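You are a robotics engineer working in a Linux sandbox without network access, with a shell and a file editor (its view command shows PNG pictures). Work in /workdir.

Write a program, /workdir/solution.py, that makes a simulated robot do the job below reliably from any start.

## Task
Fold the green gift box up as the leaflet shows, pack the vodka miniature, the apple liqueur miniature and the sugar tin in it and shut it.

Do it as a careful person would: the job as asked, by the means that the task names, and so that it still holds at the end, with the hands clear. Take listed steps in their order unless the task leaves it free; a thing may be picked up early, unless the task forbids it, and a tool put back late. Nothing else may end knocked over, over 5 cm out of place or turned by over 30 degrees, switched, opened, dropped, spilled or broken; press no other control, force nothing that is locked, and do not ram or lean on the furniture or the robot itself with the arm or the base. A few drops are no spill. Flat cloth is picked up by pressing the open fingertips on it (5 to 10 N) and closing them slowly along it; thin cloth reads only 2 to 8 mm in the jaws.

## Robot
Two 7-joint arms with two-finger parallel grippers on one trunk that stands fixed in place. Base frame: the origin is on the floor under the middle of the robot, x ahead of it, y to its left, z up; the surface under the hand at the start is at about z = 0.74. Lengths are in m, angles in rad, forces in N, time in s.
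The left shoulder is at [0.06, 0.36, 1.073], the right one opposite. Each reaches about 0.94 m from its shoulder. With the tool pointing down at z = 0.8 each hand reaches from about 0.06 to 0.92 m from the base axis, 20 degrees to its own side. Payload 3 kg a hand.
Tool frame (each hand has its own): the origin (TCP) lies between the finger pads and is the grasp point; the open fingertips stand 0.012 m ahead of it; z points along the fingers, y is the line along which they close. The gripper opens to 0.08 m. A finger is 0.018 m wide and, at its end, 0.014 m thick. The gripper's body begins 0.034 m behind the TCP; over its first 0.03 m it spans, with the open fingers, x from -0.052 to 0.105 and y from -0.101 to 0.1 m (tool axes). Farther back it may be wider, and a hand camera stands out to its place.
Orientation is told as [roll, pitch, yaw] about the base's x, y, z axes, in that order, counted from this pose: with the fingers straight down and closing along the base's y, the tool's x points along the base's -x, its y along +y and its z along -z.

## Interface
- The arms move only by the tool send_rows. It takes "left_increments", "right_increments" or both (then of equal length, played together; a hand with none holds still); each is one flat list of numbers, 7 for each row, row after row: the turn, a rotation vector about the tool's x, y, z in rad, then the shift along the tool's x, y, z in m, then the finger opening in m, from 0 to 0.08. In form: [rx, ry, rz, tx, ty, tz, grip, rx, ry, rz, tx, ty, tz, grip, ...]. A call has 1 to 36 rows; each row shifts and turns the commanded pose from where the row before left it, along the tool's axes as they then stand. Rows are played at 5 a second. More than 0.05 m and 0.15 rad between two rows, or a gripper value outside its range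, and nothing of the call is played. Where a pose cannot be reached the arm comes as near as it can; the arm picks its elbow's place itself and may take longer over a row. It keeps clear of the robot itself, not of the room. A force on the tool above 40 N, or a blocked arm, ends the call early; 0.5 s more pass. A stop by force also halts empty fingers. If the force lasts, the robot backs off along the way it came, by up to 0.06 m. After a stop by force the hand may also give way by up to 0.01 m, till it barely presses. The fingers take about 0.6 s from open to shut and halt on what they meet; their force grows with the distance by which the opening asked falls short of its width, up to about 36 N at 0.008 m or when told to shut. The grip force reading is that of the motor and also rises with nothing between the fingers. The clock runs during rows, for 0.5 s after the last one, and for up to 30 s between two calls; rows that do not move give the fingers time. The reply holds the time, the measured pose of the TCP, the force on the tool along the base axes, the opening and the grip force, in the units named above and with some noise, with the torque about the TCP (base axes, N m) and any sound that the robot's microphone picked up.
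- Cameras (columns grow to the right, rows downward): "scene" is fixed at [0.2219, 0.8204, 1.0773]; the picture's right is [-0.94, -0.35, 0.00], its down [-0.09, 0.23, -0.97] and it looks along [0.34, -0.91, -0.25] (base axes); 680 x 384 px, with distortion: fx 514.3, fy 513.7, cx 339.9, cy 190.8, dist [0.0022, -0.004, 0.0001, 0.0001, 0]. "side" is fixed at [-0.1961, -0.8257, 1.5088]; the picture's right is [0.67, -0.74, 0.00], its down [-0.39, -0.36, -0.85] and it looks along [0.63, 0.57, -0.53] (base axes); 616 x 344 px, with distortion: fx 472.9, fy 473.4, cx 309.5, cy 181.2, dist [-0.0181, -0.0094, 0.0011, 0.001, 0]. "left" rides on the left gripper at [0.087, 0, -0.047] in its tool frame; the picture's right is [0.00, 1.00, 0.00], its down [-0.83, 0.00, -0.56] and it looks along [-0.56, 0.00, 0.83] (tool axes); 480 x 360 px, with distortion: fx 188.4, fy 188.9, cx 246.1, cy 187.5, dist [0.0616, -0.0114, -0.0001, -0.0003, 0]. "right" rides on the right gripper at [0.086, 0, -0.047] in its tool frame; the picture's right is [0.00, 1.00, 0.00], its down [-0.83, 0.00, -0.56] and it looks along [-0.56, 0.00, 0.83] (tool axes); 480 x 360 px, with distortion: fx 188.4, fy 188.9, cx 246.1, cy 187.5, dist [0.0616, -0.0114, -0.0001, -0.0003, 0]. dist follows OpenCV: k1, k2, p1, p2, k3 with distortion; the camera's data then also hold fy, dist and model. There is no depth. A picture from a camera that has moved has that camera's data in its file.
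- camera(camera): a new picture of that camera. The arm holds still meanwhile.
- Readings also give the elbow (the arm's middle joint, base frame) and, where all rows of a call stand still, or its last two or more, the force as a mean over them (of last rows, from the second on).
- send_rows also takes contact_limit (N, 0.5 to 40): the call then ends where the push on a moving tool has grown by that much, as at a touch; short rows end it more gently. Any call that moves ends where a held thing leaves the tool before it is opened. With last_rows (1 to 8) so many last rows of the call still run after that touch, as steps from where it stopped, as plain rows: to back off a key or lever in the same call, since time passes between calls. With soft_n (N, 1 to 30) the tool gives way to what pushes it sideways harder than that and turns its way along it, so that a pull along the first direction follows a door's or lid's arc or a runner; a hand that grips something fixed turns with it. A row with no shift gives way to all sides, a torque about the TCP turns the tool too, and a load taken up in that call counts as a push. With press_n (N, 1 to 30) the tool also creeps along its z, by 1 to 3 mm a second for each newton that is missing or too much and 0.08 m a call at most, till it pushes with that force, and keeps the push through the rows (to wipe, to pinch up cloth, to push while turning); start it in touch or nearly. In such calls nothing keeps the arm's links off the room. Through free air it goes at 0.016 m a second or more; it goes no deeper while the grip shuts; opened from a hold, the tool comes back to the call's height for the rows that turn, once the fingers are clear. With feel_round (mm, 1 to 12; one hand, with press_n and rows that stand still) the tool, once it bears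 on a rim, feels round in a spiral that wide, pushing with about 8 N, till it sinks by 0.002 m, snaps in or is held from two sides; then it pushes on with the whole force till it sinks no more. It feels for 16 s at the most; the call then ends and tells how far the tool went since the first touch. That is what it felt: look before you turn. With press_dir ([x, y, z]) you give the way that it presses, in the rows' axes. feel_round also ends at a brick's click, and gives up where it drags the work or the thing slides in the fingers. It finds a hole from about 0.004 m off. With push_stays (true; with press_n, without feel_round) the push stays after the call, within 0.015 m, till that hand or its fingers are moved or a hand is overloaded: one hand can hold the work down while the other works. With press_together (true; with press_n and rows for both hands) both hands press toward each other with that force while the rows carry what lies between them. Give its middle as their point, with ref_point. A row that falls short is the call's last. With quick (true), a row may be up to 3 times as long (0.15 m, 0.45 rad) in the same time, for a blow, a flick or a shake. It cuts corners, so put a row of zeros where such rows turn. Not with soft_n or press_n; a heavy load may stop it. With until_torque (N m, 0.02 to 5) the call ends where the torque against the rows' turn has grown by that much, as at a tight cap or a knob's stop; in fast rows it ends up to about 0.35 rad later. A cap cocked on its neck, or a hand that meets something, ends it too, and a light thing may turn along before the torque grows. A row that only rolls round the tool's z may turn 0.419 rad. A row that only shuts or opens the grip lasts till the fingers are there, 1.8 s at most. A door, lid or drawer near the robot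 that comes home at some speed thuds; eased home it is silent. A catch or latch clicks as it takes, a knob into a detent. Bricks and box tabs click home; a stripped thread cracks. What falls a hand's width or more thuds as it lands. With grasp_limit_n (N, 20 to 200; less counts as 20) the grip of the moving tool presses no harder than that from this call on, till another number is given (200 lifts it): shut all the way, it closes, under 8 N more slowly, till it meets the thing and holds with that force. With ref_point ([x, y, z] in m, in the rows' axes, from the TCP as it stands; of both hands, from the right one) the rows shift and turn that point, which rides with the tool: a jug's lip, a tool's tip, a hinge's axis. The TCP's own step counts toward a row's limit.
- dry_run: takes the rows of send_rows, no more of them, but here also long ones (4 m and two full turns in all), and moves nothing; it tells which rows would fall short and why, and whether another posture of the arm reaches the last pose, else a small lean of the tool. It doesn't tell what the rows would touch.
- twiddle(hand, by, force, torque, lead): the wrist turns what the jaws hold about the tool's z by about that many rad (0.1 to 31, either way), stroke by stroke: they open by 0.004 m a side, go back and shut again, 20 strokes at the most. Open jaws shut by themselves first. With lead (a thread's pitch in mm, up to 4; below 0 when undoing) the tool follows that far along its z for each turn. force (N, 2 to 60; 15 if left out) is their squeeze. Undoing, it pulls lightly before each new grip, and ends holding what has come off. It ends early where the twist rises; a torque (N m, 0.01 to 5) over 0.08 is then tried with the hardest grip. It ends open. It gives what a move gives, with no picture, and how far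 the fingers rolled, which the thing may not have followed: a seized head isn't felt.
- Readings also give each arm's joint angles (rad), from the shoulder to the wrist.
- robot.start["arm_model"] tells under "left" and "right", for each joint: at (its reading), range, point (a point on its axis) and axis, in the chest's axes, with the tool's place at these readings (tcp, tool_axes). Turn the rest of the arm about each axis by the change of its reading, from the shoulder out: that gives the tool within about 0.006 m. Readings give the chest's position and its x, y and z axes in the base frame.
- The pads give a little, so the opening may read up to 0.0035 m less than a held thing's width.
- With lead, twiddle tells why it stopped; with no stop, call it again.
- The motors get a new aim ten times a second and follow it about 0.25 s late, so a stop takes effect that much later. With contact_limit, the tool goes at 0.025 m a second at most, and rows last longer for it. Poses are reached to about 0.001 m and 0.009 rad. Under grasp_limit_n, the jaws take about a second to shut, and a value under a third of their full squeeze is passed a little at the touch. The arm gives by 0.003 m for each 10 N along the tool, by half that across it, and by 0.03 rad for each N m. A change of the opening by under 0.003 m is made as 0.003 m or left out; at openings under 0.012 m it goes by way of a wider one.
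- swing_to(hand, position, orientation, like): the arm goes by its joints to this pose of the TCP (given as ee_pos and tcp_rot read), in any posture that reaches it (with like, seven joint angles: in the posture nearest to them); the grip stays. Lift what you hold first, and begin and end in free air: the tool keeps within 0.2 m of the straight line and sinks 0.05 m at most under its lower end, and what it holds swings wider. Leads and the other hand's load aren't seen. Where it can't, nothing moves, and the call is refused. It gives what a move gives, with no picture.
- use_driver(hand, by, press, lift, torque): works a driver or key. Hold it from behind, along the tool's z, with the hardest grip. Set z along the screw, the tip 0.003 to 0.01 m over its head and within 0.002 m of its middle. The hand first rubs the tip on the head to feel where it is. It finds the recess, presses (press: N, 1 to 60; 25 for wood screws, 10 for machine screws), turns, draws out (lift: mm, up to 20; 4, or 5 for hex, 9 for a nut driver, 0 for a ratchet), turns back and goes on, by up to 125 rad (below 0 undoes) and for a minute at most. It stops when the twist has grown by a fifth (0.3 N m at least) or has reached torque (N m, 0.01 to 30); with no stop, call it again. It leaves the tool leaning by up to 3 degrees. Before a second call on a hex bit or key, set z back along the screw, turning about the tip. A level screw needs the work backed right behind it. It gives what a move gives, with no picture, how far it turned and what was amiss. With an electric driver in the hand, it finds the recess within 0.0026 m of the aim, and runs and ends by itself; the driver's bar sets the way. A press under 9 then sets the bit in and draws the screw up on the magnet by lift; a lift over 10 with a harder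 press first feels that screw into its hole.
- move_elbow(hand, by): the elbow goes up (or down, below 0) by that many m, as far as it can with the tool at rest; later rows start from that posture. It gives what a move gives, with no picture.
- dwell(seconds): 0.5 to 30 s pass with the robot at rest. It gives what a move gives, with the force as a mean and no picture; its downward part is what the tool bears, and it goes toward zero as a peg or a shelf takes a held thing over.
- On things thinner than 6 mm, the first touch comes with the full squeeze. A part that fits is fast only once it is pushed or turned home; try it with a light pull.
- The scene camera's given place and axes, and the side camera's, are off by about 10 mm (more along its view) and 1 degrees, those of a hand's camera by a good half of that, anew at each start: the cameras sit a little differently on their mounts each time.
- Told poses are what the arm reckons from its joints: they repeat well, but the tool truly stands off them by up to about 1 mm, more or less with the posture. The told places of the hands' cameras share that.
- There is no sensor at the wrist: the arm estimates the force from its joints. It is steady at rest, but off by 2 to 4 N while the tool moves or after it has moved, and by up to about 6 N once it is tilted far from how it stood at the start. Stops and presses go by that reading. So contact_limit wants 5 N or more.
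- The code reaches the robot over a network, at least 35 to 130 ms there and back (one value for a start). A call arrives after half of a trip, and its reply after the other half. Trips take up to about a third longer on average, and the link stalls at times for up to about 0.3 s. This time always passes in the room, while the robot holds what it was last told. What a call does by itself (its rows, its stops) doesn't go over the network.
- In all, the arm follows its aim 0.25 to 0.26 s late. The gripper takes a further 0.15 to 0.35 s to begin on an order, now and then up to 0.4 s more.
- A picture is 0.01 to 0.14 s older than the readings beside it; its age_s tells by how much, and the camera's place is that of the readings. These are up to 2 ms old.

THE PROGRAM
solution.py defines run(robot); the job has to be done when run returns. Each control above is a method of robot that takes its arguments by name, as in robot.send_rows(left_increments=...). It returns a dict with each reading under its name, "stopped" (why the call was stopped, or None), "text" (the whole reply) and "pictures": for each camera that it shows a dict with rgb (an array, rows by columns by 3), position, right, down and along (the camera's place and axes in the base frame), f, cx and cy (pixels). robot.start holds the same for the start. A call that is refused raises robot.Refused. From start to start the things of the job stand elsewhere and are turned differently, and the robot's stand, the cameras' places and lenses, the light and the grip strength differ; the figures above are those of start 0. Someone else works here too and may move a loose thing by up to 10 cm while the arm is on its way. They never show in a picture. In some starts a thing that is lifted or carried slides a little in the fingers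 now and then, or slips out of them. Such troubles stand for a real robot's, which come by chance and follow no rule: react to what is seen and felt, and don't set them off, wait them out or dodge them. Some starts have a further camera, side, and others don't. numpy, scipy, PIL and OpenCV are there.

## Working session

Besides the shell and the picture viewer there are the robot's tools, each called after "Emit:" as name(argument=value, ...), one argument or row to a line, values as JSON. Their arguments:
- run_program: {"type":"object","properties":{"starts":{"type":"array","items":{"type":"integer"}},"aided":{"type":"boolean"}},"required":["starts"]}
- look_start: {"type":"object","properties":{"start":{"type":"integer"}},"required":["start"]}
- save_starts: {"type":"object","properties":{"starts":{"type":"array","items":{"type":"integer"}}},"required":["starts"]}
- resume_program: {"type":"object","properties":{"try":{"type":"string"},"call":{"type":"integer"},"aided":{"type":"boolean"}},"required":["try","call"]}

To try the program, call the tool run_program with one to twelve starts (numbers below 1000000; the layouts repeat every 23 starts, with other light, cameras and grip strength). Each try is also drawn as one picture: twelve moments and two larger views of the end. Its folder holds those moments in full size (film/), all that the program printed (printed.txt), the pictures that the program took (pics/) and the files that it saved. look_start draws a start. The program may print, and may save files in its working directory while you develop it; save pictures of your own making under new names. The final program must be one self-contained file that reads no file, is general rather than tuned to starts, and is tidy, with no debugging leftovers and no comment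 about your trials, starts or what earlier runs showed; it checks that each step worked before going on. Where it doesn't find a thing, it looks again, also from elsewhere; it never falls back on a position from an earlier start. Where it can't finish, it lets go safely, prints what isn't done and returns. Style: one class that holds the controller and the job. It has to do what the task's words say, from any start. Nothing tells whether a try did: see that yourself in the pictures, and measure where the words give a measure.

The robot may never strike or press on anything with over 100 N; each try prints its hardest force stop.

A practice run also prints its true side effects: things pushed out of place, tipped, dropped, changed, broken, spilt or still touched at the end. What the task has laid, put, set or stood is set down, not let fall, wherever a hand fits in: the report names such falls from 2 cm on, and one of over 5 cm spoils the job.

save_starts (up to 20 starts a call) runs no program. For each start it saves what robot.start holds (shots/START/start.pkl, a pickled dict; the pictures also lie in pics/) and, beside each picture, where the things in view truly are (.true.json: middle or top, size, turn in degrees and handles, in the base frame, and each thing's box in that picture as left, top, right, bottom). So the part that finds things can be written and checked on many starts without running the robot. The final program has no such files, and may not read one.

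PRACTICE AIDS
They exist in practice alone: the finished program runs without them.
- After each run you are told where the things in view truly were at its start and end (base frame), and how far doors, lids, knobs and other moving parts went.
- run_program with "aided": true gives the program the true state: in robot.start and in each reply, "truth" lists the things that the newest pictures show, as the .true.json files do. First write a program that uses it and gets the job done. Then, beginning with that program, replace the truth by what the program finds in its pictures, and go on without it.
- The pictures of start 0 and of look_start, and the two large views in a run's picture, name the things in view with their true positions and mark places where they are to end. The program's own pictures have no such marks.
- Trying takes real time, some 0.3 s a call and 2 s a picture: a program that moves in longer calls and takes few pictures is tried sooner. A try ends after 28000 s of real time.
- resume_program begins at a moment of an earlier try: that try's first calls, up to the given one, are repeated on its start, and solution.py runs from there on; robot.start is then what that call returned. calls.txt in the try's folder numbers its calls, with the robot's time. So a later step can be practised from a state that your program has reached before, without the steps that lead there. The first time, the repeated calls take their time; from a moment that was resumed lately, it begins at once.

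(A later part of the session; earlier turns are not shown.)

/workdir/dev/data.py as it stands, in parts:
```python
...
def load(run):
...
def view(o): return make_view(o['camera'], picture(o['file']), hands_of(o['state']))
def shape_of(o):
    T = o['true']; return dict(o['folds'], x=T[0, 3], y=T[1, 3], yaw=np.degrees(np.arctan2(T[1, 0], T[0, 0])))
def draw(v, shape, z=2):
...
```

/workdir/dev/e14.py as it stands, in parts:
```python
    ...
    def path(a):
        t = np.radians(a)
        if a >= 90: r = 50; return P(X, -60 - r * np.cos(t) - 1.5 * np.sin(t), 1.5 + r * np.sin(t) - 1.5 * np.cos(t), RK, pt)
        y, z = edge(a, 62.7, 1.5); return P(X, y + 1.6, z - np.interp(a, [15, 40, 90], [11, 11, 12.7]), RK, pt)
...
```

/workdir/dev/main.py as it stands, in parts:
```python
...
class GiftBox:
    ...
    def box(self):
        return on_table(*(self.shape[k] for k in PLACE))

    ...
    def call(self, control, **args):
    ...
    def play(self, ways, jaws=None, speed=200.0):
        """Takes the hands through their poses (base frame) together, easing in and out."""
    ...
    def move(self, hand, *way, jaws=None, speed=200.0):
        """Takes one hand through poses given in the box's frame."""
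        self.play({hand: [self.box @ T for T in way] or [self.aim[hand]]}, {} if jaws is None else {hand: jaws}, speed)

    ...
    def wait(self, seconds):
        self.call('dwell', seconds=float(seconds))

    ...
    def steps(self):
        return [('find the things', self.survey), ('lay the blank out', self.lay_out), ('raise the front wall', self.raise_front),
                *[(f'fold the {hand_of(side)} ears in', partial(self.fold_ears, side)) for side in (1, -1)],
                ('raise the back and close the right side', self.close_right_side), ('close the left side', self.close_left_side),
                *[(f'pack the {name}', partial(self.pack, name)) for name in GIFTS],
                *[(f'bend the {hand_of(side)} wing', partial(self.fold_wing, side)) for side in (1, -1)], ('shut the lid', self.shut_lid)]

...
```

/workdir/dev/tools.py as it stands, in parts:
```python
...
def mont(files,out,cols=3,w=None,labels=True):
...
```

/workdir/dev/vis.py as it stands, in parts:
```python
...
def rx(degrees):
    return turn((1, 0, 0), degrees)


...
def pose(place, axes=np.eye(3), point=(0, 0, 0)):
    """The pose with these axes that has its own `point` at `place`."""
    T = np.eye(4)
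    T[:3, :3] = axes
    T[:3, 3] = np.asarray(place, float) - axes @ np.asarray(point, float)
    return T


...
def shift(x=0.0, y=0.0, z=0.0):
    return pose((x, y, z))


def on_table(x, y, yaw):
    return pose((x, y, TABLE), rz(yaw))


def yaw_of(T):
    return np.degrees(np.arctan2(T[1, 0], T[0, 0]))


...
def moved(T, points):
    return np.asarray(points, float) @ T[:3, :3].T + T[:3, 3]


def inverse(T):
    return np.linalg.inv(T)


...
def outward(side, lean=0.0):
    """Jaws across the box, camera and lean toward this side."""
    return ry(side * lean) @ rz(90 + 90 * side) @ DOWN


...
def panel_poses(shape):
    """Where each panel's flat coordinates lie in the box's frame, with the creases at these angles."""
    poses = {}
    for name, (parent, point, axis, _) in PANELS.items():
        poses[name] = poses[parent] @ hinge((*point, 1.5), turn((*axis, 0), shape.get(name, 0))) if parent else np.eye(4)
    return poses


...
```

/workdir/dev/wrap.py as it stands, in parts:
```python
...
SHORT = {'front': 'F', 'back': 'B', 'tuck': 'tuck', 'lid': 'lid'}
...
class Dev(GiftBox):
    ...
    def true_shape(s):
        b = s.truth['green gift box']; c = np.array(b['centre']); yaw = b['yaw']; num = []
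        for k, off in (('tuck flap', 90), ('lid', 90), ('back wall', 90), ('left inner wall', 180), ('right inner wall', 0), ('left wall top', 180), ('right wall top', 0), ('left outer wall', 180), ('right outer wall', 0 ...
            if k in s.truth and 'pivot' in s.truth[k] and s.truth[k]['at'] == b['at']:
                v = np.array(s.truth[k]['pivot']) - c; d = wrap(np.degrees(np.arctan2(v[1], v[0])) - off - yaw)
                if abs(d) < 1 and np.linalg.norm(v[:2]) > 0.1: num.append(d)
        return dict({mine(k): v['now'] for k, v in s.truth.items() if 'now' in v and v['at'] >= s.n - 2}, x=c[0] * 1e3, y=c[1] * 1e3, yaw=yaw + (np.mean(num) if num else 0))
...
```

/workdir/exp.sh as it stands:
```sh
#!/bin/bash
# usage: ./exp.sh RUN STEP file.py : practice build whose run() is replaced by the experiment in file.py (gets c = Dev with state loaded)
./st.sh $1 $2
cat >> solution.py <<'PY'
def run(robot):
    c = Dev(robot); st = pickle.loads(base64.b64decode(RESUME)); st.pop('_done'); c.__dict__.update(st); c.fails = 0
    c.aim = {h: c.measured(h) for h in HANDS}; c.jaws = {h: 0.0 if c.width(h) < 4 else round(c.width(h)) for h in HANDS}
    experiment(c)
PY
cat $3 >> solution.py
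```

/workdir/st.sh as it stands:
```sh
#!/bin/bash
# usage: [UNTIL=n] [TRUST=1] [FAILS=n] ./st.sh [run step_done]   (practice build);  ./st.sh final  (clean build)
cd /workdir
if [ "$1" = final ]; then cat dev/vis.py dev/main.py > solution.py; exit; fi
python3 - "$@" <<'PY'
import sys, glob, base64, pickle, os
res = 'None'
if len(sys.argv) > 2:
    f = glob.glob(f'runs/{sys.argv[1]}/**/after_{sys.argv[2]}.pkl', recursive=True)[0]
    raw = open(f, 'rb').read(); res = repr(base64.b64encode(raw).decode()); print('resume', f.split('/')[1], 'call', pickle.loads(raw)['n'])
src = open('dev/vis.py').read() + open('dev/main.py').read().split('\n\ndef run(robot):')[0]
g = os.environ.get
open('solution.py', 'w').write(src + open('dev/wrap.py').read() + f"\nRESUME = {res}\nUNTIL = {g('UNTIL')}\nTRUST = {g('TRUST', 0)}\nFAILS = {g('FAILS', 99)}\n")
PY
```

```bash
cd /workdir
head -5 runs/064_start20/printed.txt | cut -c1-250; f=runs/064_start20/log.txt; grep -nE 'stopped|short' $f | cut -c1-260; sed -n '/== bend the right/,$p' $f | cut -c1-150
```

```text
Could not pack the vodka miniature: stopped in row 5 (right hand): the held thing left the tool; the commanded pose is now the measured one
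  (call 306)
Could not shut the lid: the lid does not stay shut
  (call 490)
Could not shut the lid: stopped in row 15 (right hand): the force on the tool passed its limit at 64 N (the readings are from after the stop) (hand on the other arm); the commanded pose is now the measured one
101:#306 pack l [-415   64  330] w=80.0 F=[2 0 0] r [280  57  52] w=25.6 F=[1 3 4] stopped in row 5 (right hand): the held thing left the tool; the commanded pose is now the measured one
254:#470 crease/overbend_tuck/wait l [-115    1   72] w=69.7 F=[ 1 -1  1] r [ 30  25 179] w=2.9 F=[-2 -2  6] stopped (right hand): the force on the tool passed its limit at 50 N (the readings are from after the stop); the commanded pose is now the measured one
275:#493 shut_lid/watch/come_in l [-196   24  230] w=79.8 F=[3 1 1] r [-260   13  226] w=80.0 F=[-6  1  0] stopped in row 15 (right hand): the force on the tool passed its limit at 64 N (the readings are from after the stop) (hand on the other arm); the comman
== bend the right wing
#388 fold_wing/watch/come_in l [-290  -10  169] w=79.8 F=[ 2  0 -1] r [418 -41 330] w=79.6 F=[ 1 -1  1] 
#389 watch/come_in/swing l [-290  -10  170] w=79.8 F=[ 1 -1 -1] r [418 -41 330] w=79.6 F=[0 1 2] 
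#390 fold_wing/watch/come_in l [-225  -10  170] w=79.8 F=[ 0 -1  0] r [418 -41 330] w=79.6 F=[0 0 1] 
#391 fold_wing/watch/come_in l [-225  -10  170] w=79.8 F=[ 1 -1  0] r [290 -10 330] w=79.6 F=[3 2 1] 
#392 watch/come_in/swing l [-225  -10  170] w=79.8 F=[ 1 -1  0] r [290 -10 170] w=79.6 F=[-1  2  3] 
#393 fold_wing/watch/come_in l [-225  -10  170] w=79.8 F=[ 1 -1  0] r [225 -10 170] w=79.6 F=[2 1 0] 
#395 LOOK fold_wing/watch/look 0.92 0.6s d=[-0.6  0.2 -0.3] rw=0.1+0.2
#396 fold_wing/hold_tuck/come_in l [-290   -9  170] w=79.8 F=[2 0 0] r [226 -10 170] w=79.6 F=[2 1 0] 
#397 hold_tuck/come_in/swing l [-290   72  301] w=79.8 F=[ 1 -1 -2] r [226 -10 170] w=79.6 F=[1 1 0] 
#398 fold_wing/hold_tuck/come_in l [-30  72 301] w=49.8 F=[1 0 0] r [226 -10 170] w=79.6 F=[1 1 1] 
#399 fold_wing/hold_tuck l [-31  70 226] w=49.8 F=[ 1 -1 -1] r [226 -10 170] w=79.6 F=[0 0 1] 
#400 fold_wing/hold_tuck/pinch l [-31  70 226] w=2.9 F=[ 1 -1 -1] r [226 -10 170] w=79.6 F=[0 0 1] 
#401 crease/overbend_wing/come_in l [-31  70 226] w=2.9 F=[ 1 -1 -1] r [290 -10 170] w=79.6 F=[-1 -1  2] 
#402 overbend_wing/come_in/swing l [-31  70 226] w=2.9 F=[ 1 -1 -1] r [290  80 177] w=79.6 F=[-1 -1  2] 
#403 crease/overbend_wing/come_in l [-31  70 226] w=2.9 F=[ 1 -1 -1] r [200  90 177] w=0.0 F=[-1  1  6] 
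#404 fold_wing/crease/overbend_wing l [-31  70 226] w=2.9 F=[ 0 -1 -1] r [130  90 137] w=0.0 F=[ 1 -1  2] 
#405 fold_wing/crease/overbend_wing l [-31  70 226] w=2.9 F=[-2 -1  1] r [ 75  37 139] w=0.0 F=[ 2 -2  3] 
#406 crease/overbend_wing/wait l [-30  70 226] w=2.9 F=[-2  0  0] r [ 75  38 139] w=0.0 F=[ 2 -2  3] 
#407 fold_wing/crease/overbend_wing l [-30  69 226] w=2.9 F=[ 0 -1  0] r [239  36 199] w=0.0 F=[-3  1  4] 
#409 LOOK fold_wing/crease/look 0.82 0.5s d=[-2.   0.5 -0.3] rw=93.9-4.9
#410 crease/overbend_wing/come_in l [-30  73 226] w=2.9 F=[0 0 0] r [291  41 199] w=0.0 F=[-3 -1  4] 
#411 overbend_wing/come_in/swing l [-30  73 225] w=2.9 F=[1 0 0] r [290  80 177] w=0.0 F=[ 0 -3  4] 
#412 crease/overbend_wing/come_in l [-30  73 226] w=2.9 F=[ 1 -1  0] r [200  90 177] w=0.0 F=[0 0 5] 
#413 fold_wing/crease/overbend_wing l [-30  73 226] w=2.9 F=[1 0 0] r [129  90 137] w=0.0 F=[ 1 -2  5] 
#414 fold_wing/crease/overbend_wing l [-30  73 226] w=2.9 F=[-1  0  0] r [ 71  42 139] w=0.0 F=[ 2 -2  5] 
#415 crease/overbend_wing/wait l [-30  73 226] w=2.9 F=[0 0 0] r [ 71  42 139] w=0.0 F=[ 2 -2  5] 
#416 fold_wing/crease/overbend_wing l [-30  73 226] w=2.9 F=[1 0 0] r [238  36 199] w=0.0 F=[-4  0  1] 
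#418 LOOK fold_wing/crease/look 0.78 0.5s d=[-2.8  0.4 -0.3] rw=95.6-6.5
#419 fold_wing/let_go l [-30  70 226] w=39.7 F=[1 0 0] r [238  34 199] w=0.0 F=[-4  0  1] 
#420 fold_wing/let_go l [-31  70 296] w=39.7 F=[ 1 -1 -2] r [238  34 199] w=0.0 F=[-4  0  2] 
== bend the left wing
#421 fold_wing/watch/come_in l [-290   70  296] w=39.7 F=[ 3 -1 -1] r [238  34 199] w=0.0 F=[-1  1  1] 
#422 watch/come_in/swing l [-289  -10  170] w=39.7 F=[0 0 1] r [238  34 199] w=0.0 F=[0 1 3] 
#423 fold_wing/watch/come_in l [-225  -10  170] w=79.8 F=[ 0 -1  0] r [238  34 199] w=0.0 F=[ 0 -2  3] 
#424 fold_wing/watch/come_in l [-225  -10  170] w=79.8 F=[ 0 -1  0] r [290  34 199] w=0.0 F=[-1 -1  2] 
#425 watch/come_in/swing l [-225  -10  170] w=79.8 F=[1 0 0] r [290 -10 170] w=0.0 F=[-1  2  1] 
#426 fold_wing/watch/come_in l [-225  -10  170] w=79.8 F=[ 1 -1  0] r [225 -10 170] w=80.0 F=[2 1 2] 
#428 LOOK fold_wing/watch/look 0.79 0.5s d=[-0.6  0.9  0.1] lw=0.3+0.3 rw=95.6-7.8
#429 fold_wing/hold_tuck/come_in l [-225  -11  170] w=79.8 F=[ 0 -1  0] r [290 -10 170] w=80.0 F=[0 1 3] 
#430 hold_tuck/come_in/swing l [-225  -11  170] w=79.8 F=[1 0 0] r [290  72 301] w=80.0 F=[0 2 2] 
#431 fold_wing/hold_tuck/come_in l [-225  -11  170] w=79.8 F=[2 0 0] r [ 30  72 301] w=50.0 F=[ 0 -1  2] 
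#432 fold_wing/hold_tuck l [-225  -11  170] w=79.8 F=[1 0 0] r [ 30  69 226] w=50.0 F=[2 0 3] 
#433 fold_wing/hold_tuck/pinch l [-225  -11  170] w=79.8 F=[1 0 0] r [ 30  69 226] w=2.9 F=[2 0 3] 
#434 crease/overbend_wing/come_in l [-290  -10  170] w=79.8 F=[1 0 0] r [ 30  69 226] w=2.9 F=[2 0 3] 
#435 overbend_wing/come_in/swing l [-290   80  177] w=79.8 F=[ 0 -1  0] r [ 30  69 226] w=2.9 F=[1 2 3] 
#436 crease/overbend_wing/come_in l [-199   90  177] w=0.0 F=[ 0 -1  1] r [ 30  69 226] w=2.9 F=[2 2 2] 
#437 fold_wing/crease/overbend_wing l [-129   90  137] w=0.0 F=[0 0 0] r [ 30  69 226] w=2.9 F=[3 0 1] 
#438 fold_wing/crease/overbend_wing l [-75  37 138] w=0.0 F=[-4 -1  1] r [ 32  70 226] w=2.9 F=[5 1 1] 
#439 crease/overbend_wing/wait l [-74  38 138] w=0.0 F=[-3 -1  0] r [ 31  70 226] w=2.9 F=[4 1 1] 
#440 fold_wing/crease/overbend_wing l [-239   36  198] w=0.0 F=[1 1 0] r [ 30  69 226] w=2.9 F=[-1  2  3] 
#442 LOOK fold_wing/crease/look 0.69 0.4s d=[-3.4  0.6  0.4] lw=92.1-5.7 rw=95.5-6.9
#443 crease/overbend_wing/come_in l [-290   39  199] w=0.0 F=[1 0 1] r [ 31  70 226] w=2.9 F=[-1  2  3] 
#444 overbend_wing/come_in/swing l [-290   81  176] w=0.0 F=[1 0 0] r [ 31  70 226] w=2.9 F=[-1  2  3] 
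#445 crease/overbend_wing/come_in l [-199   90  177] w=0.0 F=[-1 -1  1] r [ 31  70 226] w=2.9 F=[-1  2  3] 
#446 fold_wing/crease/overbend_wing l [-129   90  137] w=0.0 F=[0 0 1] r [ 31  70 226] w=2.9 F=[1 1 3] 
#447 fold_wing/crease/overbend_wing l [-70  43 139] w=0.0 F=[-1  0  2] r [ 31  70 226] w=2.9 F=[2 0 0] 
#448 crease/overbend_wing/wait l [-70  42 139] w=0.0 F=[-1  0  2] r [ 31  70 226] w=2.9 F=[2 0 0] 
#449 fold_wing/crease/overbend_wing l [-239   36  199] w=0.0 F=[1 1 0] r [ 31  70 226] w=2.9 F=[ 1 -2  0] 
#451 LOOK fold_wing/crease/look 0.73 0.5s d=[-3.   0.1  0.3] lw=95.8-5.3
#452 fold_wing/let_go l [-239   32  199] w=0.0 F=[1 1 0] r [ 30  67 226] w=39.7 F=[ 0 -2 -1] 
#453 fold_wing/let_go l [-239   32  199] w=0.0 F=[1 0 0] r [ 30  67 296] w=39.7 F=[ 3  1 -1] 
== shut the lid
#454 shut_lid/watch/come_in l [-289   32  199] w=0.0 F=[ 2 -1  0] r [ 30  67 296] w=39.7 F=[3 0 1] 
#455 watch/come_in/swing l [-290  -10  170] w=0.0 F=[ 0 -1 -1] r [ 30  67 296] w=39.7 F=[ 0 -2  1] 
#456 shut_lid/watch/come_in l [-225  -10  170] w=79.8 F=[ 0  0 -1] r [ 30  67 296] w=39.7 F=[ 1 -1  1] 
#457 shut_lid/watch/come_in l [-225  -10  170] w=79.8 F=[1 0 0] r [290  66 296] w=39.7 F=[-2  2 -1] 
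#458 watch/come_in/swing l [-225  -10  170] w=79.8 F=[1 0 0] r [290 -10 170] w=39.7 F=[1 3 2] 
#459 shut_lid/watch/come_in l [-225  -10  170] w=79.8 F=[1 0 0] r [225 -10 170] w=79.8 F=[3 2 2] 
#461 LOOK shut_lid/watch/look 0.86 0.9s d=[-1.1 -0.9 -0.1] lw=95.8-5.2
#462 shut_lid/hold_wall l [-115    0   77] w=69.7 F=[1 0 0] r [224 -11 170] w=79.8 F=[1 1 1] 
#463 shut_lid/hold_wall l [-114    0   73] w=69.7 F=[ 0 -2 11] r [224 -11 170] w=79.8 F=[1 1 2] 
#464 overbend_tuck/hold_tuck/come_in l [-114    0   73] w=69.7 F=[ 0 -2 11] r [291 -10 170] w=79.8 F=[-1  0  3] 
#465 hold_tuck/come_in/swing l [-114    0   73] w=69.7 F=[ 1 -1 11] r [290  72 301] w=79.8 F=[ 1  1 -1] 
#466 overbend_tuck/hold_tuck/come_in l [-114    0   73] w=69.7 F=[ 0 -2 11] r [ 30  72 301] w=49.8 F=[3 1 0] 
#467 crease/overbend_tuck/hold_tuck l [-114    0   73] w=69.7 F=[ 0 -1 11] r [ 30  73 226] w=49.8 F=[1 3 3] 
#468 overbend_tuck/hold_tuck/pinch l [-114    0   73] w=69.7 F=[ 0 -2 11] r [ 30  73 226] w=2.9 F=[1 3 3] 
#469 shut_lid/crease/overbend_tuck l [-114    0   73] w=69.7 F=[ 0 -1 10] r [ 30  26 180] w=2.9 F=[ 3 -7 29] 
#470 crease/overbend_tuck/wait l [-115    1   72] w=69.7 F=[ 1 -1  1] r [ 30  25 179] w=2.9 F=[-2 -2  6] stopped (right hand): the force on the tool p
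#471 shut_lid/crease/overbend_tuck l [-115    1   71] w=69.7 F=[ 1 -2  1] r [ 30  33 209] w=2.9 F=[-2 -2  6] 
#472 crease/overbend_tuck/let_go l [-115    1   71] w=69.7 F=[ 1 -2  1] r [ 30  33 209] w=39.9 F=[-2 -1  4] 
#473 shut_lid/crease/overbend_tuck l [-115    1   71] w=69.7 F=[ 1 -1  0] r [ 31  27 327] w=39.9 F=[ 0 -1  1] 
#475 LOOK shut_lid/crease/look 0.65 0.4s d=[-1.5  0.9  0.1] tuck=54.5+0.1 lw=95.7-4.5
#476 shut_lid l [-116   -2   71] w=69.7 F=[ 1 -1  0] r [ 20  70 208] w=39.9 F=[3 3 2] 
#477 shut_lid l [-116   -2   71] w=69.7 F=[ 1 -1  0] r [ 21 -38 102] w=40.3 F=[-2  1  5] 
#478 shut_lid l [-116   -2   71] w=69.7 F=[ 1 -1  0] r [ 21 -39  99] w=40.3 F=[0 1 5] 
#479 shut_lid l [-116   -2   71] w=69.7 F=[ 0 -1  0] r [ 21 -50 106] w=60.0 F=[1 2 2] 
#480 shut_lid l [-116   -3   71] w=69.7 F=[ 0 -1  0] r [ 20 -58  75] w=59.9 F=[ 6 -2 15] 
#481 shut_lid l [-172   -1  141] w=69.7 F=[ 1  0 -1] r [ 21 -55 190] w=59.9 F=[ 0 -1  0] 
#482 shut_lid/wait l [-172   -1  141] w=69.7 F=[ 1  0 -1] r [ 21 -55 190] w=59.9 F=[ 0 -1  0] 
#483 shut_lid/watch/come_in l [-291   -2  172] w=69.7 F=[1 1 0] r [ 21 -55 190] w=59.9 F=[ 0 -1  1] 
#484 watch/come_in/swing l [-290  -10  169] w=69.7 F=[ 0  0 -1] r [ 21 -55 190] w=59.9 F=[ 0 -1  2] 
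#485 shut_lid/watch/come_in l [-225  -11  170] w=79.8 F=[ 0 -1  0] r [ 21 -55 190] w=59.9 F=[0 0 2] 
#486 shut_lid/watch/come_in l [-225  -11  170] w=79.8 F=[ 0 -1 -1] r [290  -9 188] w=59.9 F=[0 0 0] 
#487 watch/come_in/swing l [-224  -10  170] w=79.8 F=[ 0 -1 -1] r [290 -10 170] w=59.9 F=[-1  0  4] 
#488 shut_lid/watch/come_in l [-225  -10  170] w=79.8 F=[ 1 -1 -1] r [225 -10 170] w=80.0 F=[2 0 0] 
#490 LOOK shut_lid/watch/look 0.52 1.8s d=[  0.6   0.2 179.9] lw=95.6-4.5
#491 back_off/back_off l [226  25 170] w=79.8 F=[-1  1  0] r [-242   17  227] w=80.0 F=[-1  1  0] 
#492 back_off/back_off l [245  25 227] w=79.8 F=[ 0  1 -1] r [-243   17  227] w=80.0 F=[-3  2  2] 
#493 shut_lid/watch/come_in l [-196   24  230] w=79.8 F=[3 1 1] r [-260   13  226] w=80.0 F=[-6  1  0] stopped in row 15 (right hand): the force on th
```

```bash
cd /workdir
head -2 runs/064_start20/calls.txt; tail -2 runs/064_start20/calls.txt; cat > dev/ov.py <<'E'
"""python3 dev/ov.py RUN n n ... : overlays of the true shape on the views taken at these calls"""
import sys; sys.path.insert(0,'/workdir/dev')
from data import *
from tools import mont
O=load(sys.argv[1]); ims=[]
for o in O:
    if o['n'] in map(int,sys.argv[2:]):
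        ims.append(draw(view(o),{**o['shape'],**(shape_of(o) if 'true' in o and not os.environ.get('EST') else {})}))
mont(ims,'/workdir/v/m.png',2,int(os.environ.get('W',800)))
E
python3 dev/ov.py 064_start20 427 428 474 475
```

```text
1 2.2 s send_rows
2 6.5 s swing_to
545 1161.8 s camera
546 1161.9 s camera
```

View /workdir/v/m.png

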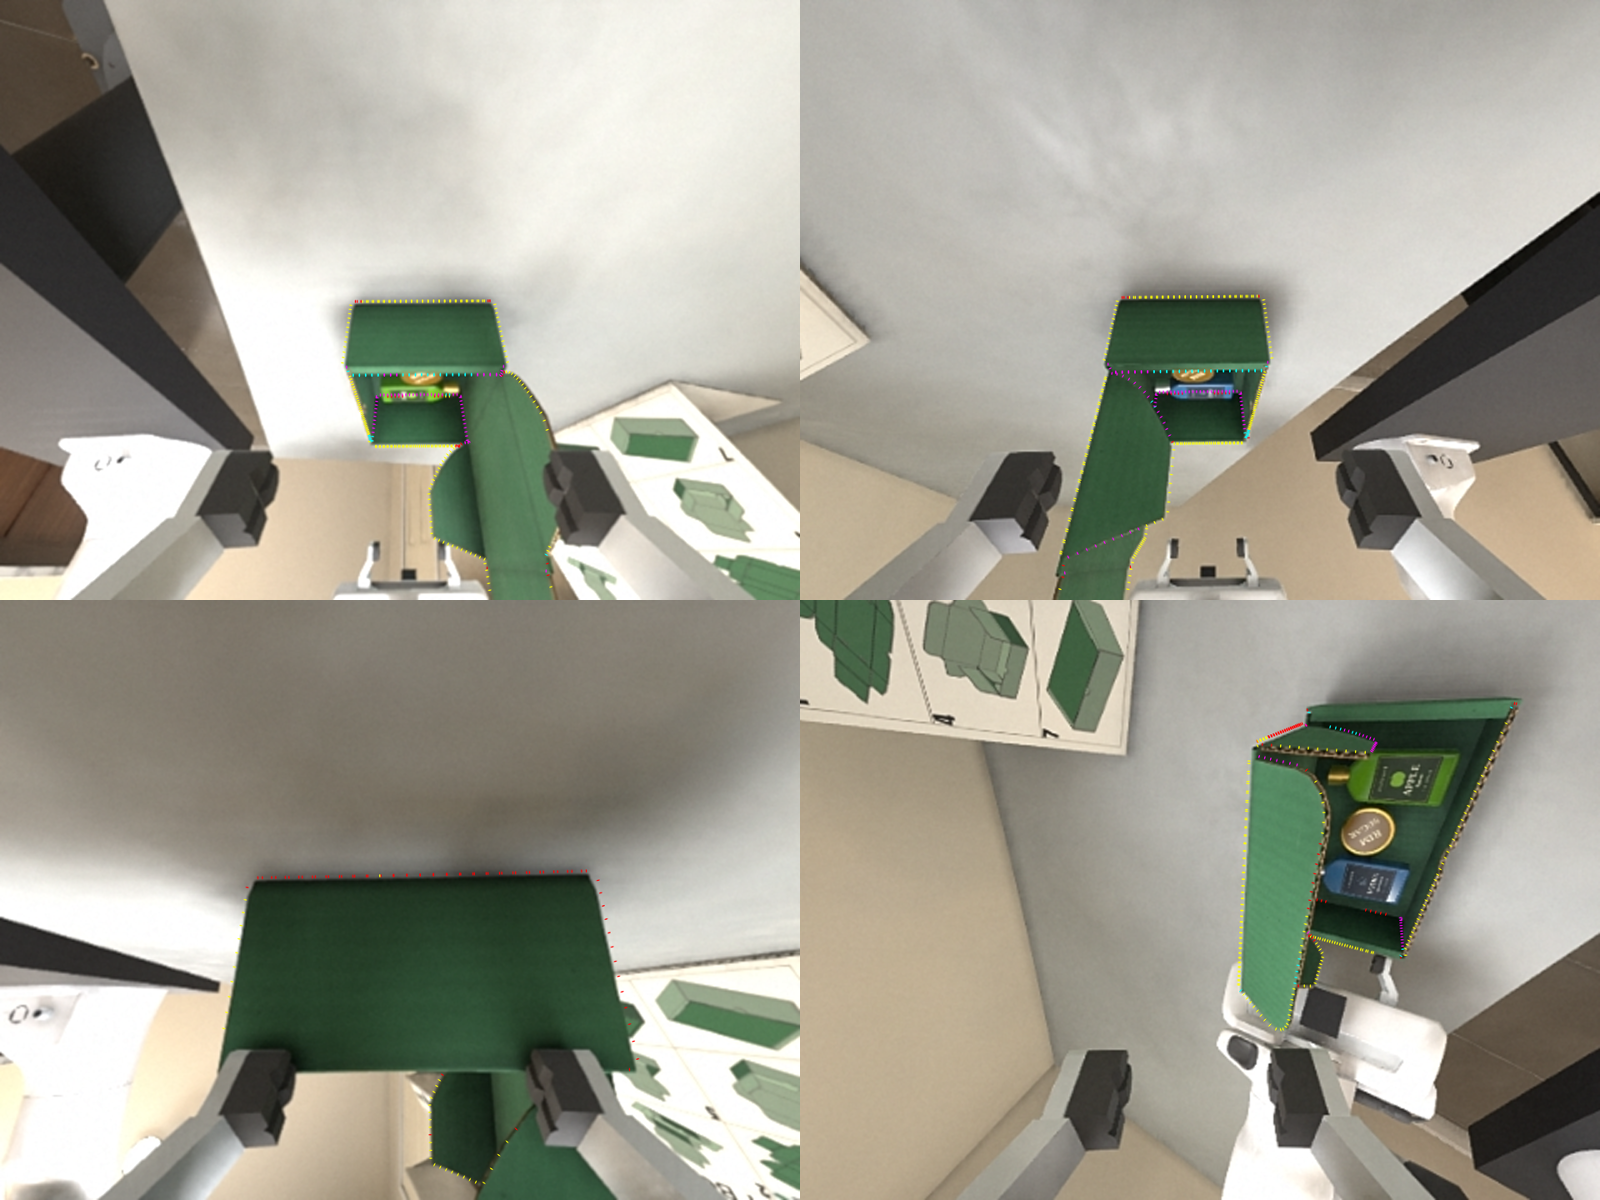

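```bash
cd /workdir && cat > dev/y5.py <<'E'
def experiment(c):
    def show(t):
        c.call('camera', camera='scene'); s = c.true_shape(); d = inverse(c.box) @ on_table(s['x'], s['y'], s['yaw'])
        print(t, {SHORT[k]: s[k] for k in ('back', 'front', 'lid', 'tuck', 'left wing', 'right wing') if k in s}, d[:2, 3], round(yaw_of(d), 1), np.round(c.box[:3, :3].T @ c.state['right_ft_force']), c.clicks)
    def on_tuck(lid, tuck):
        place = moved(panel_poses({'back': 88, 'lid': lid, 'tuck': tuck})['tuck'], (20, 274, 0))
        return pose(place, rx(np.clip(lid + tuck / 2 - 92, -25, 28)) @ outward(1), (0, 20, 12))
    def on_lid(lid, tilt, width):
        return pose(moved(panel_poses({'back': 88, 'lid': lid})['lid'], (20, 212, 0)), rx(tilt) @ outward(1), (0, -width / 2, 12))
    c.clicks = 0; c.call('camera', camera='scene'); c.shape.update(c.true_shape()); show('start')
    c.move('right', shift(z=60) @ on_tuck(0, 50), on_tuck(0, 50), jaws=40)
    for a in steps(5, 71, 6):
        c.move('right', on_tuck(a, np.interp(a, (0, 12, 22, 28, 35), (50, 72, 98, 108, 112))), speed=70)
        if a > 20: show(a)
    c.move('right', *[on_lid(71, 28 - 4 * i, 40 + 5 * i) for i in range(1, 5)], jaws=[45, 50, 55, 60], speed=50); show('over')
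    for a in (78, 85, 91, 94.5):
        c.move('right', on_lid(a, 12, 60), speed=25); show(a)
    c.play({'right': [shift(z=120) @ c.aim['right']]}); show('up'); c.wait(5); show('5s')
E
./exp.sh 061_start20 4 dev/y5.py
```

```text
resume 061_start20 call 198
```

Emit:
resume_program(
  try="064_start20",
  call=525,
  aided=true,
)

```text
start 20: the program ran to its end; ended at 1150 s after 38 calls; force stops 2, the hardest at 54 N; side effects: mini vodka was dropped, not set down; vodka miniature was let fall 8 cm into its place; picture: runs/065_start20/film.png
truly, at the start (base frame, m): green gift box middle [0.554, -0.059, 0.741], turned 70.0 degrees; vodka miniature middle [0.599, -0.337, 0.75], turned -93.0 degrees; green gift box inside top [0.55, -0.057, 0.743], turned 70.0 degrees; apple liqueur miniature middle [0.338, -0.18, 0.75], turned -97.0 degrees; sugar tin middle [0.75, 0.105, 0.749], turned 44.0 degrees; green gift box right inner wall middle [0.623, 0.133, 0.741], turned to 0.0 degrees (shut 90.0, open 0.0); green gift box right wall top middle [0.611, 0.101, 0.741], turned to 0.0 degrees (shut 90.0, open 0.0); green gift box right outer wall middle [0.599, 0.068, 0.741], turned to 0.0 degrees (shut 90.0, open 0.0); green gift box right front ear middle [0.683, 0.03, 0.741], turned to -0.0 degrees (shut 90.0, open 0.0); green gift box right back ear middle [0.511, 0.092, 0.741], turned to 0.0 degrees (shut 90.0, open 0.0); green gift box left front ear middle [0.596, -0.21, 0.741], turned to -0.0 degrees (shut 90.0, open 0.0); green gift box left inner wall middle [0.484, -0.251, 0.741], turned to 0.0 degrees (shut 90.0, open 0.0); green gift box left wall top middle [0.496, -0.218, 0.741], turned to 0.0 degrees (shut 90.0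, open 0.0); green gift box left outer wall middle [0.508, -0.186, 0.741], turned to 0.0 degrees (shut 90.0, open 0.0); green gift box right lid wing middle [0.418, 0.113, 0.741], turned to 0.0 degrees (shut 90.0, open 0.0); gift box leaflet middle [0.86, -0.198, 0.873], turned -101.0 degrees
truly, at the end (base frame, m): green gift box middle [0.514, 0.037, 0.741], turned -82.0 degrees; vodka miniature middle [0.493, -0.086, 0.761], turned 136.0 degrees; apple liqueur miniature middle [0.516, -0.017, 0.753], turned -80.0 degrees; sugar tin middle [0.511, 0.033, 0.752], turned 52.0 degrees; green gift box left wall top middle [0.501, 0.136, 0.805], turned to 81.2 degrees (shut 90.0, open 0.0); green gift box left lid wing middle [0.5, 0.125, 0.823], turned to 96.3 degrees (shut 90.0, open 0.0); green gift box left outer wall middle [0.5, 0.139, 0.773], turned to 89.6 degrees (shut 90.0, open 0.0); green gift box left front ear middle [0.467, 0.131, 0.771], turned to 89.6 degrees (shut 90.0, open 0.0); green gift box left inner wall middle [0.501, 0.132, 0.775], turned to 98.1 degrees (shut 90.0, open 0.0); green gift box tuck flap middle [0.452, 0.028, 0.871], turned to 50.3 degrees (shut 90.0, open 0.0); green gift box left back ear middle [0.534, 0.14, 0.771], turned to 89.6 degrees (shut 90.0, open 0.0); green gift box lid middle [0.526, 0.038, 0.841], turned to 51.6 degrees (shut 90.0, open 0.0); green gift box front wall middle [0.453, 0.029, 0.773], turned to 91.0 degrees (shut 90.0, open 0.0); green gift box right lid wing middle [0.523, -0.053, 0.823], turned to 94.4 degrees (shut 90.0, open 0.0); green gift box back wall middle [0.574, 0.045, 0.773], turned to 91.2 degrees (shut 90.0, open 0.0); green gift box right wall top middle [0.527, -0.063, 0.805], turned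 to 81.7 degrees (shut 90.0, open 0.0)
truly, parts that move: green gift box right inner wall turns from 90 (shut) to 0 (open) degrees: 0 at the start, 0 to 119.6 on the way, 97.6 at the end; green gift box right wall top turns from 90 (shut) to 0 (open) degrees: 0 at the start, 0 to 81.8 on the way, 81.7 at the end; green gift box right outer wall turns from 90 (shut) to 0 (open) degrees: 0 at the start, 0 to 90.4 on the way, 89.6 at the end; green gift box right front ear turns from 90 (shut) to 0 (open) degrees: -0 at the start, -0 to 90 on the way, 89.6 at the end; green gift box right back ear turns from 90 (shut) to 0 (open) degrees: 0 at the start, 0 to 0 on the way, 0 at the end; green gift box left front ear turns from 90 (shut) to 0 (open) degrees: -0 at the start, -0 to 90 on the way, 89.6 at the end; green gift box left inner wall turns from 90 (shut) to 0 (open) degrees: 0 at the start, -0.3 to 115.4 on the way, 98.1 at the end; green gift box left wall top turns from 90 (shut) to 0 (open) degrees: 0 at the start, -0.2 to 99.3 on the way, 81.2 at the end
start {'B': 89.8, 'F': 89.4, 'lid': 1.5, 'tuck': 52.9, 'lw': 96.4, 'rw': 94.4} [ 0. -0.] 0.0 [1. 1. 2.] 0
23.0 {'F': 89.4, 'lid': 20.3, 'tuck': 99.6, 'lw': 96.4, 'rw': 94.4} [ 0. -0.] -0.4 [1. 1. 8.] 0
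29.0 {'F': 89.4, 'lid': 26.5, 'tuck': 111.5, 'lw': 96.4, 'rw': 94.4} [0.1 1. ] -0.0 [1. 1. 6.] 0
35.0 {'F': 89.4, 'lid': 30.5, 'tuck': 109.9, 'lw': 96.4, 'rw': 94.4} [-0.5  4.1] 0.6 [0. 3. 7.] 0
41.0 {'F': 89.4, 'lid': 36.0, 'tuck': 109.2, 'lw': 96.4, 'rw': 94.4} [-0.3  5.1] 0.4 [-1.  0.  4.] 0
47.0 {'F': 89.4, 'lid': 42.5, 'tuck': 107.1, 'lw': 96.4, 'rw': 94.4} [-0.2  6.1] 0.0 [1. 1. 5.] 0
53.0 {'F': 89.4, 'lid': 49.3, 'tuck': 103.8, 'lw': 96.4, 'rw': 94.4} [0.1 8.1] 0.0 [0. 0. 3.] 0
59.0 {'F': 89.4, 'lid': 56.5, 'tuck': 97.9, 'lw': 96.3, 'rw': 94.4} [ 0.5 11. ] -0.4 [-0. -1.  3.] 0
65.0 {'F': 89.4, 'lid': 63.8, 'tuck': 88.8, 'lw': 96.3, 'rw': 94.4} [ 0.2 16.1] -0.0 [ 0. -3.  5.] 0
71.0 {'F': 89.4, 'lid': 71.4, 'tuck': 77.8, 'lw': 96.3, 'rw': 94.4} [-0.3 20.2] -0.3 [ 1. -3.  5.] 0
over {'F': 89.4, 'lid': 70.2, 'tuck': 63.1, 'lw': 96.3, 'rw': 94.4} [-0.2 13.2] -0.0 [-0.  0.  2.] 0
78 {'F': 89.4, 'lid': 76.3, 'tuck': 63.1, 'lw': 96.3, 'rw': 94.4} [-0.4 12.2] 0.0 [-3.  1.  4.] 0
85 {'F': 89.4, 'lid': 82.6, 'tuck': 63.1, 'lw': 96.3, 'rw': 94.4} [-0.4 12.2] -0.2 [ 1. -1.  5.] 0
91 {'F': 90.7, 'lid': 86.1, 'tuck': 52.3, 'lw': 96.3, 'rw': 94.4} [-0.4 12.2] -0.2 [ 3. -3. 11.] 0
94.5 {'F': 91.2, 'lid': 86.8, 'tuck': 46.3, 'lw': 96.3, 'rw': 94.4} [-0.4 12.2] -0.2 [ 2. -4. 20.] 0
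up {'B': 91.2, 'F': 91.0, 'lid': 51.6, 'tuck': 50.3, 'lw': 96.3, 'rw': 94.4} [-0.5 11.2] 0.1 [ 0. -0. -2.] 0
5s {'B': 91.2, 'F': 91.0, 'lid': 51.6, 'tuck': 50.3, 'lw': 96.3, 'rw': 94.4} [-0.5 11.2] 0.1 [ 0. -0. -2.] 0
```

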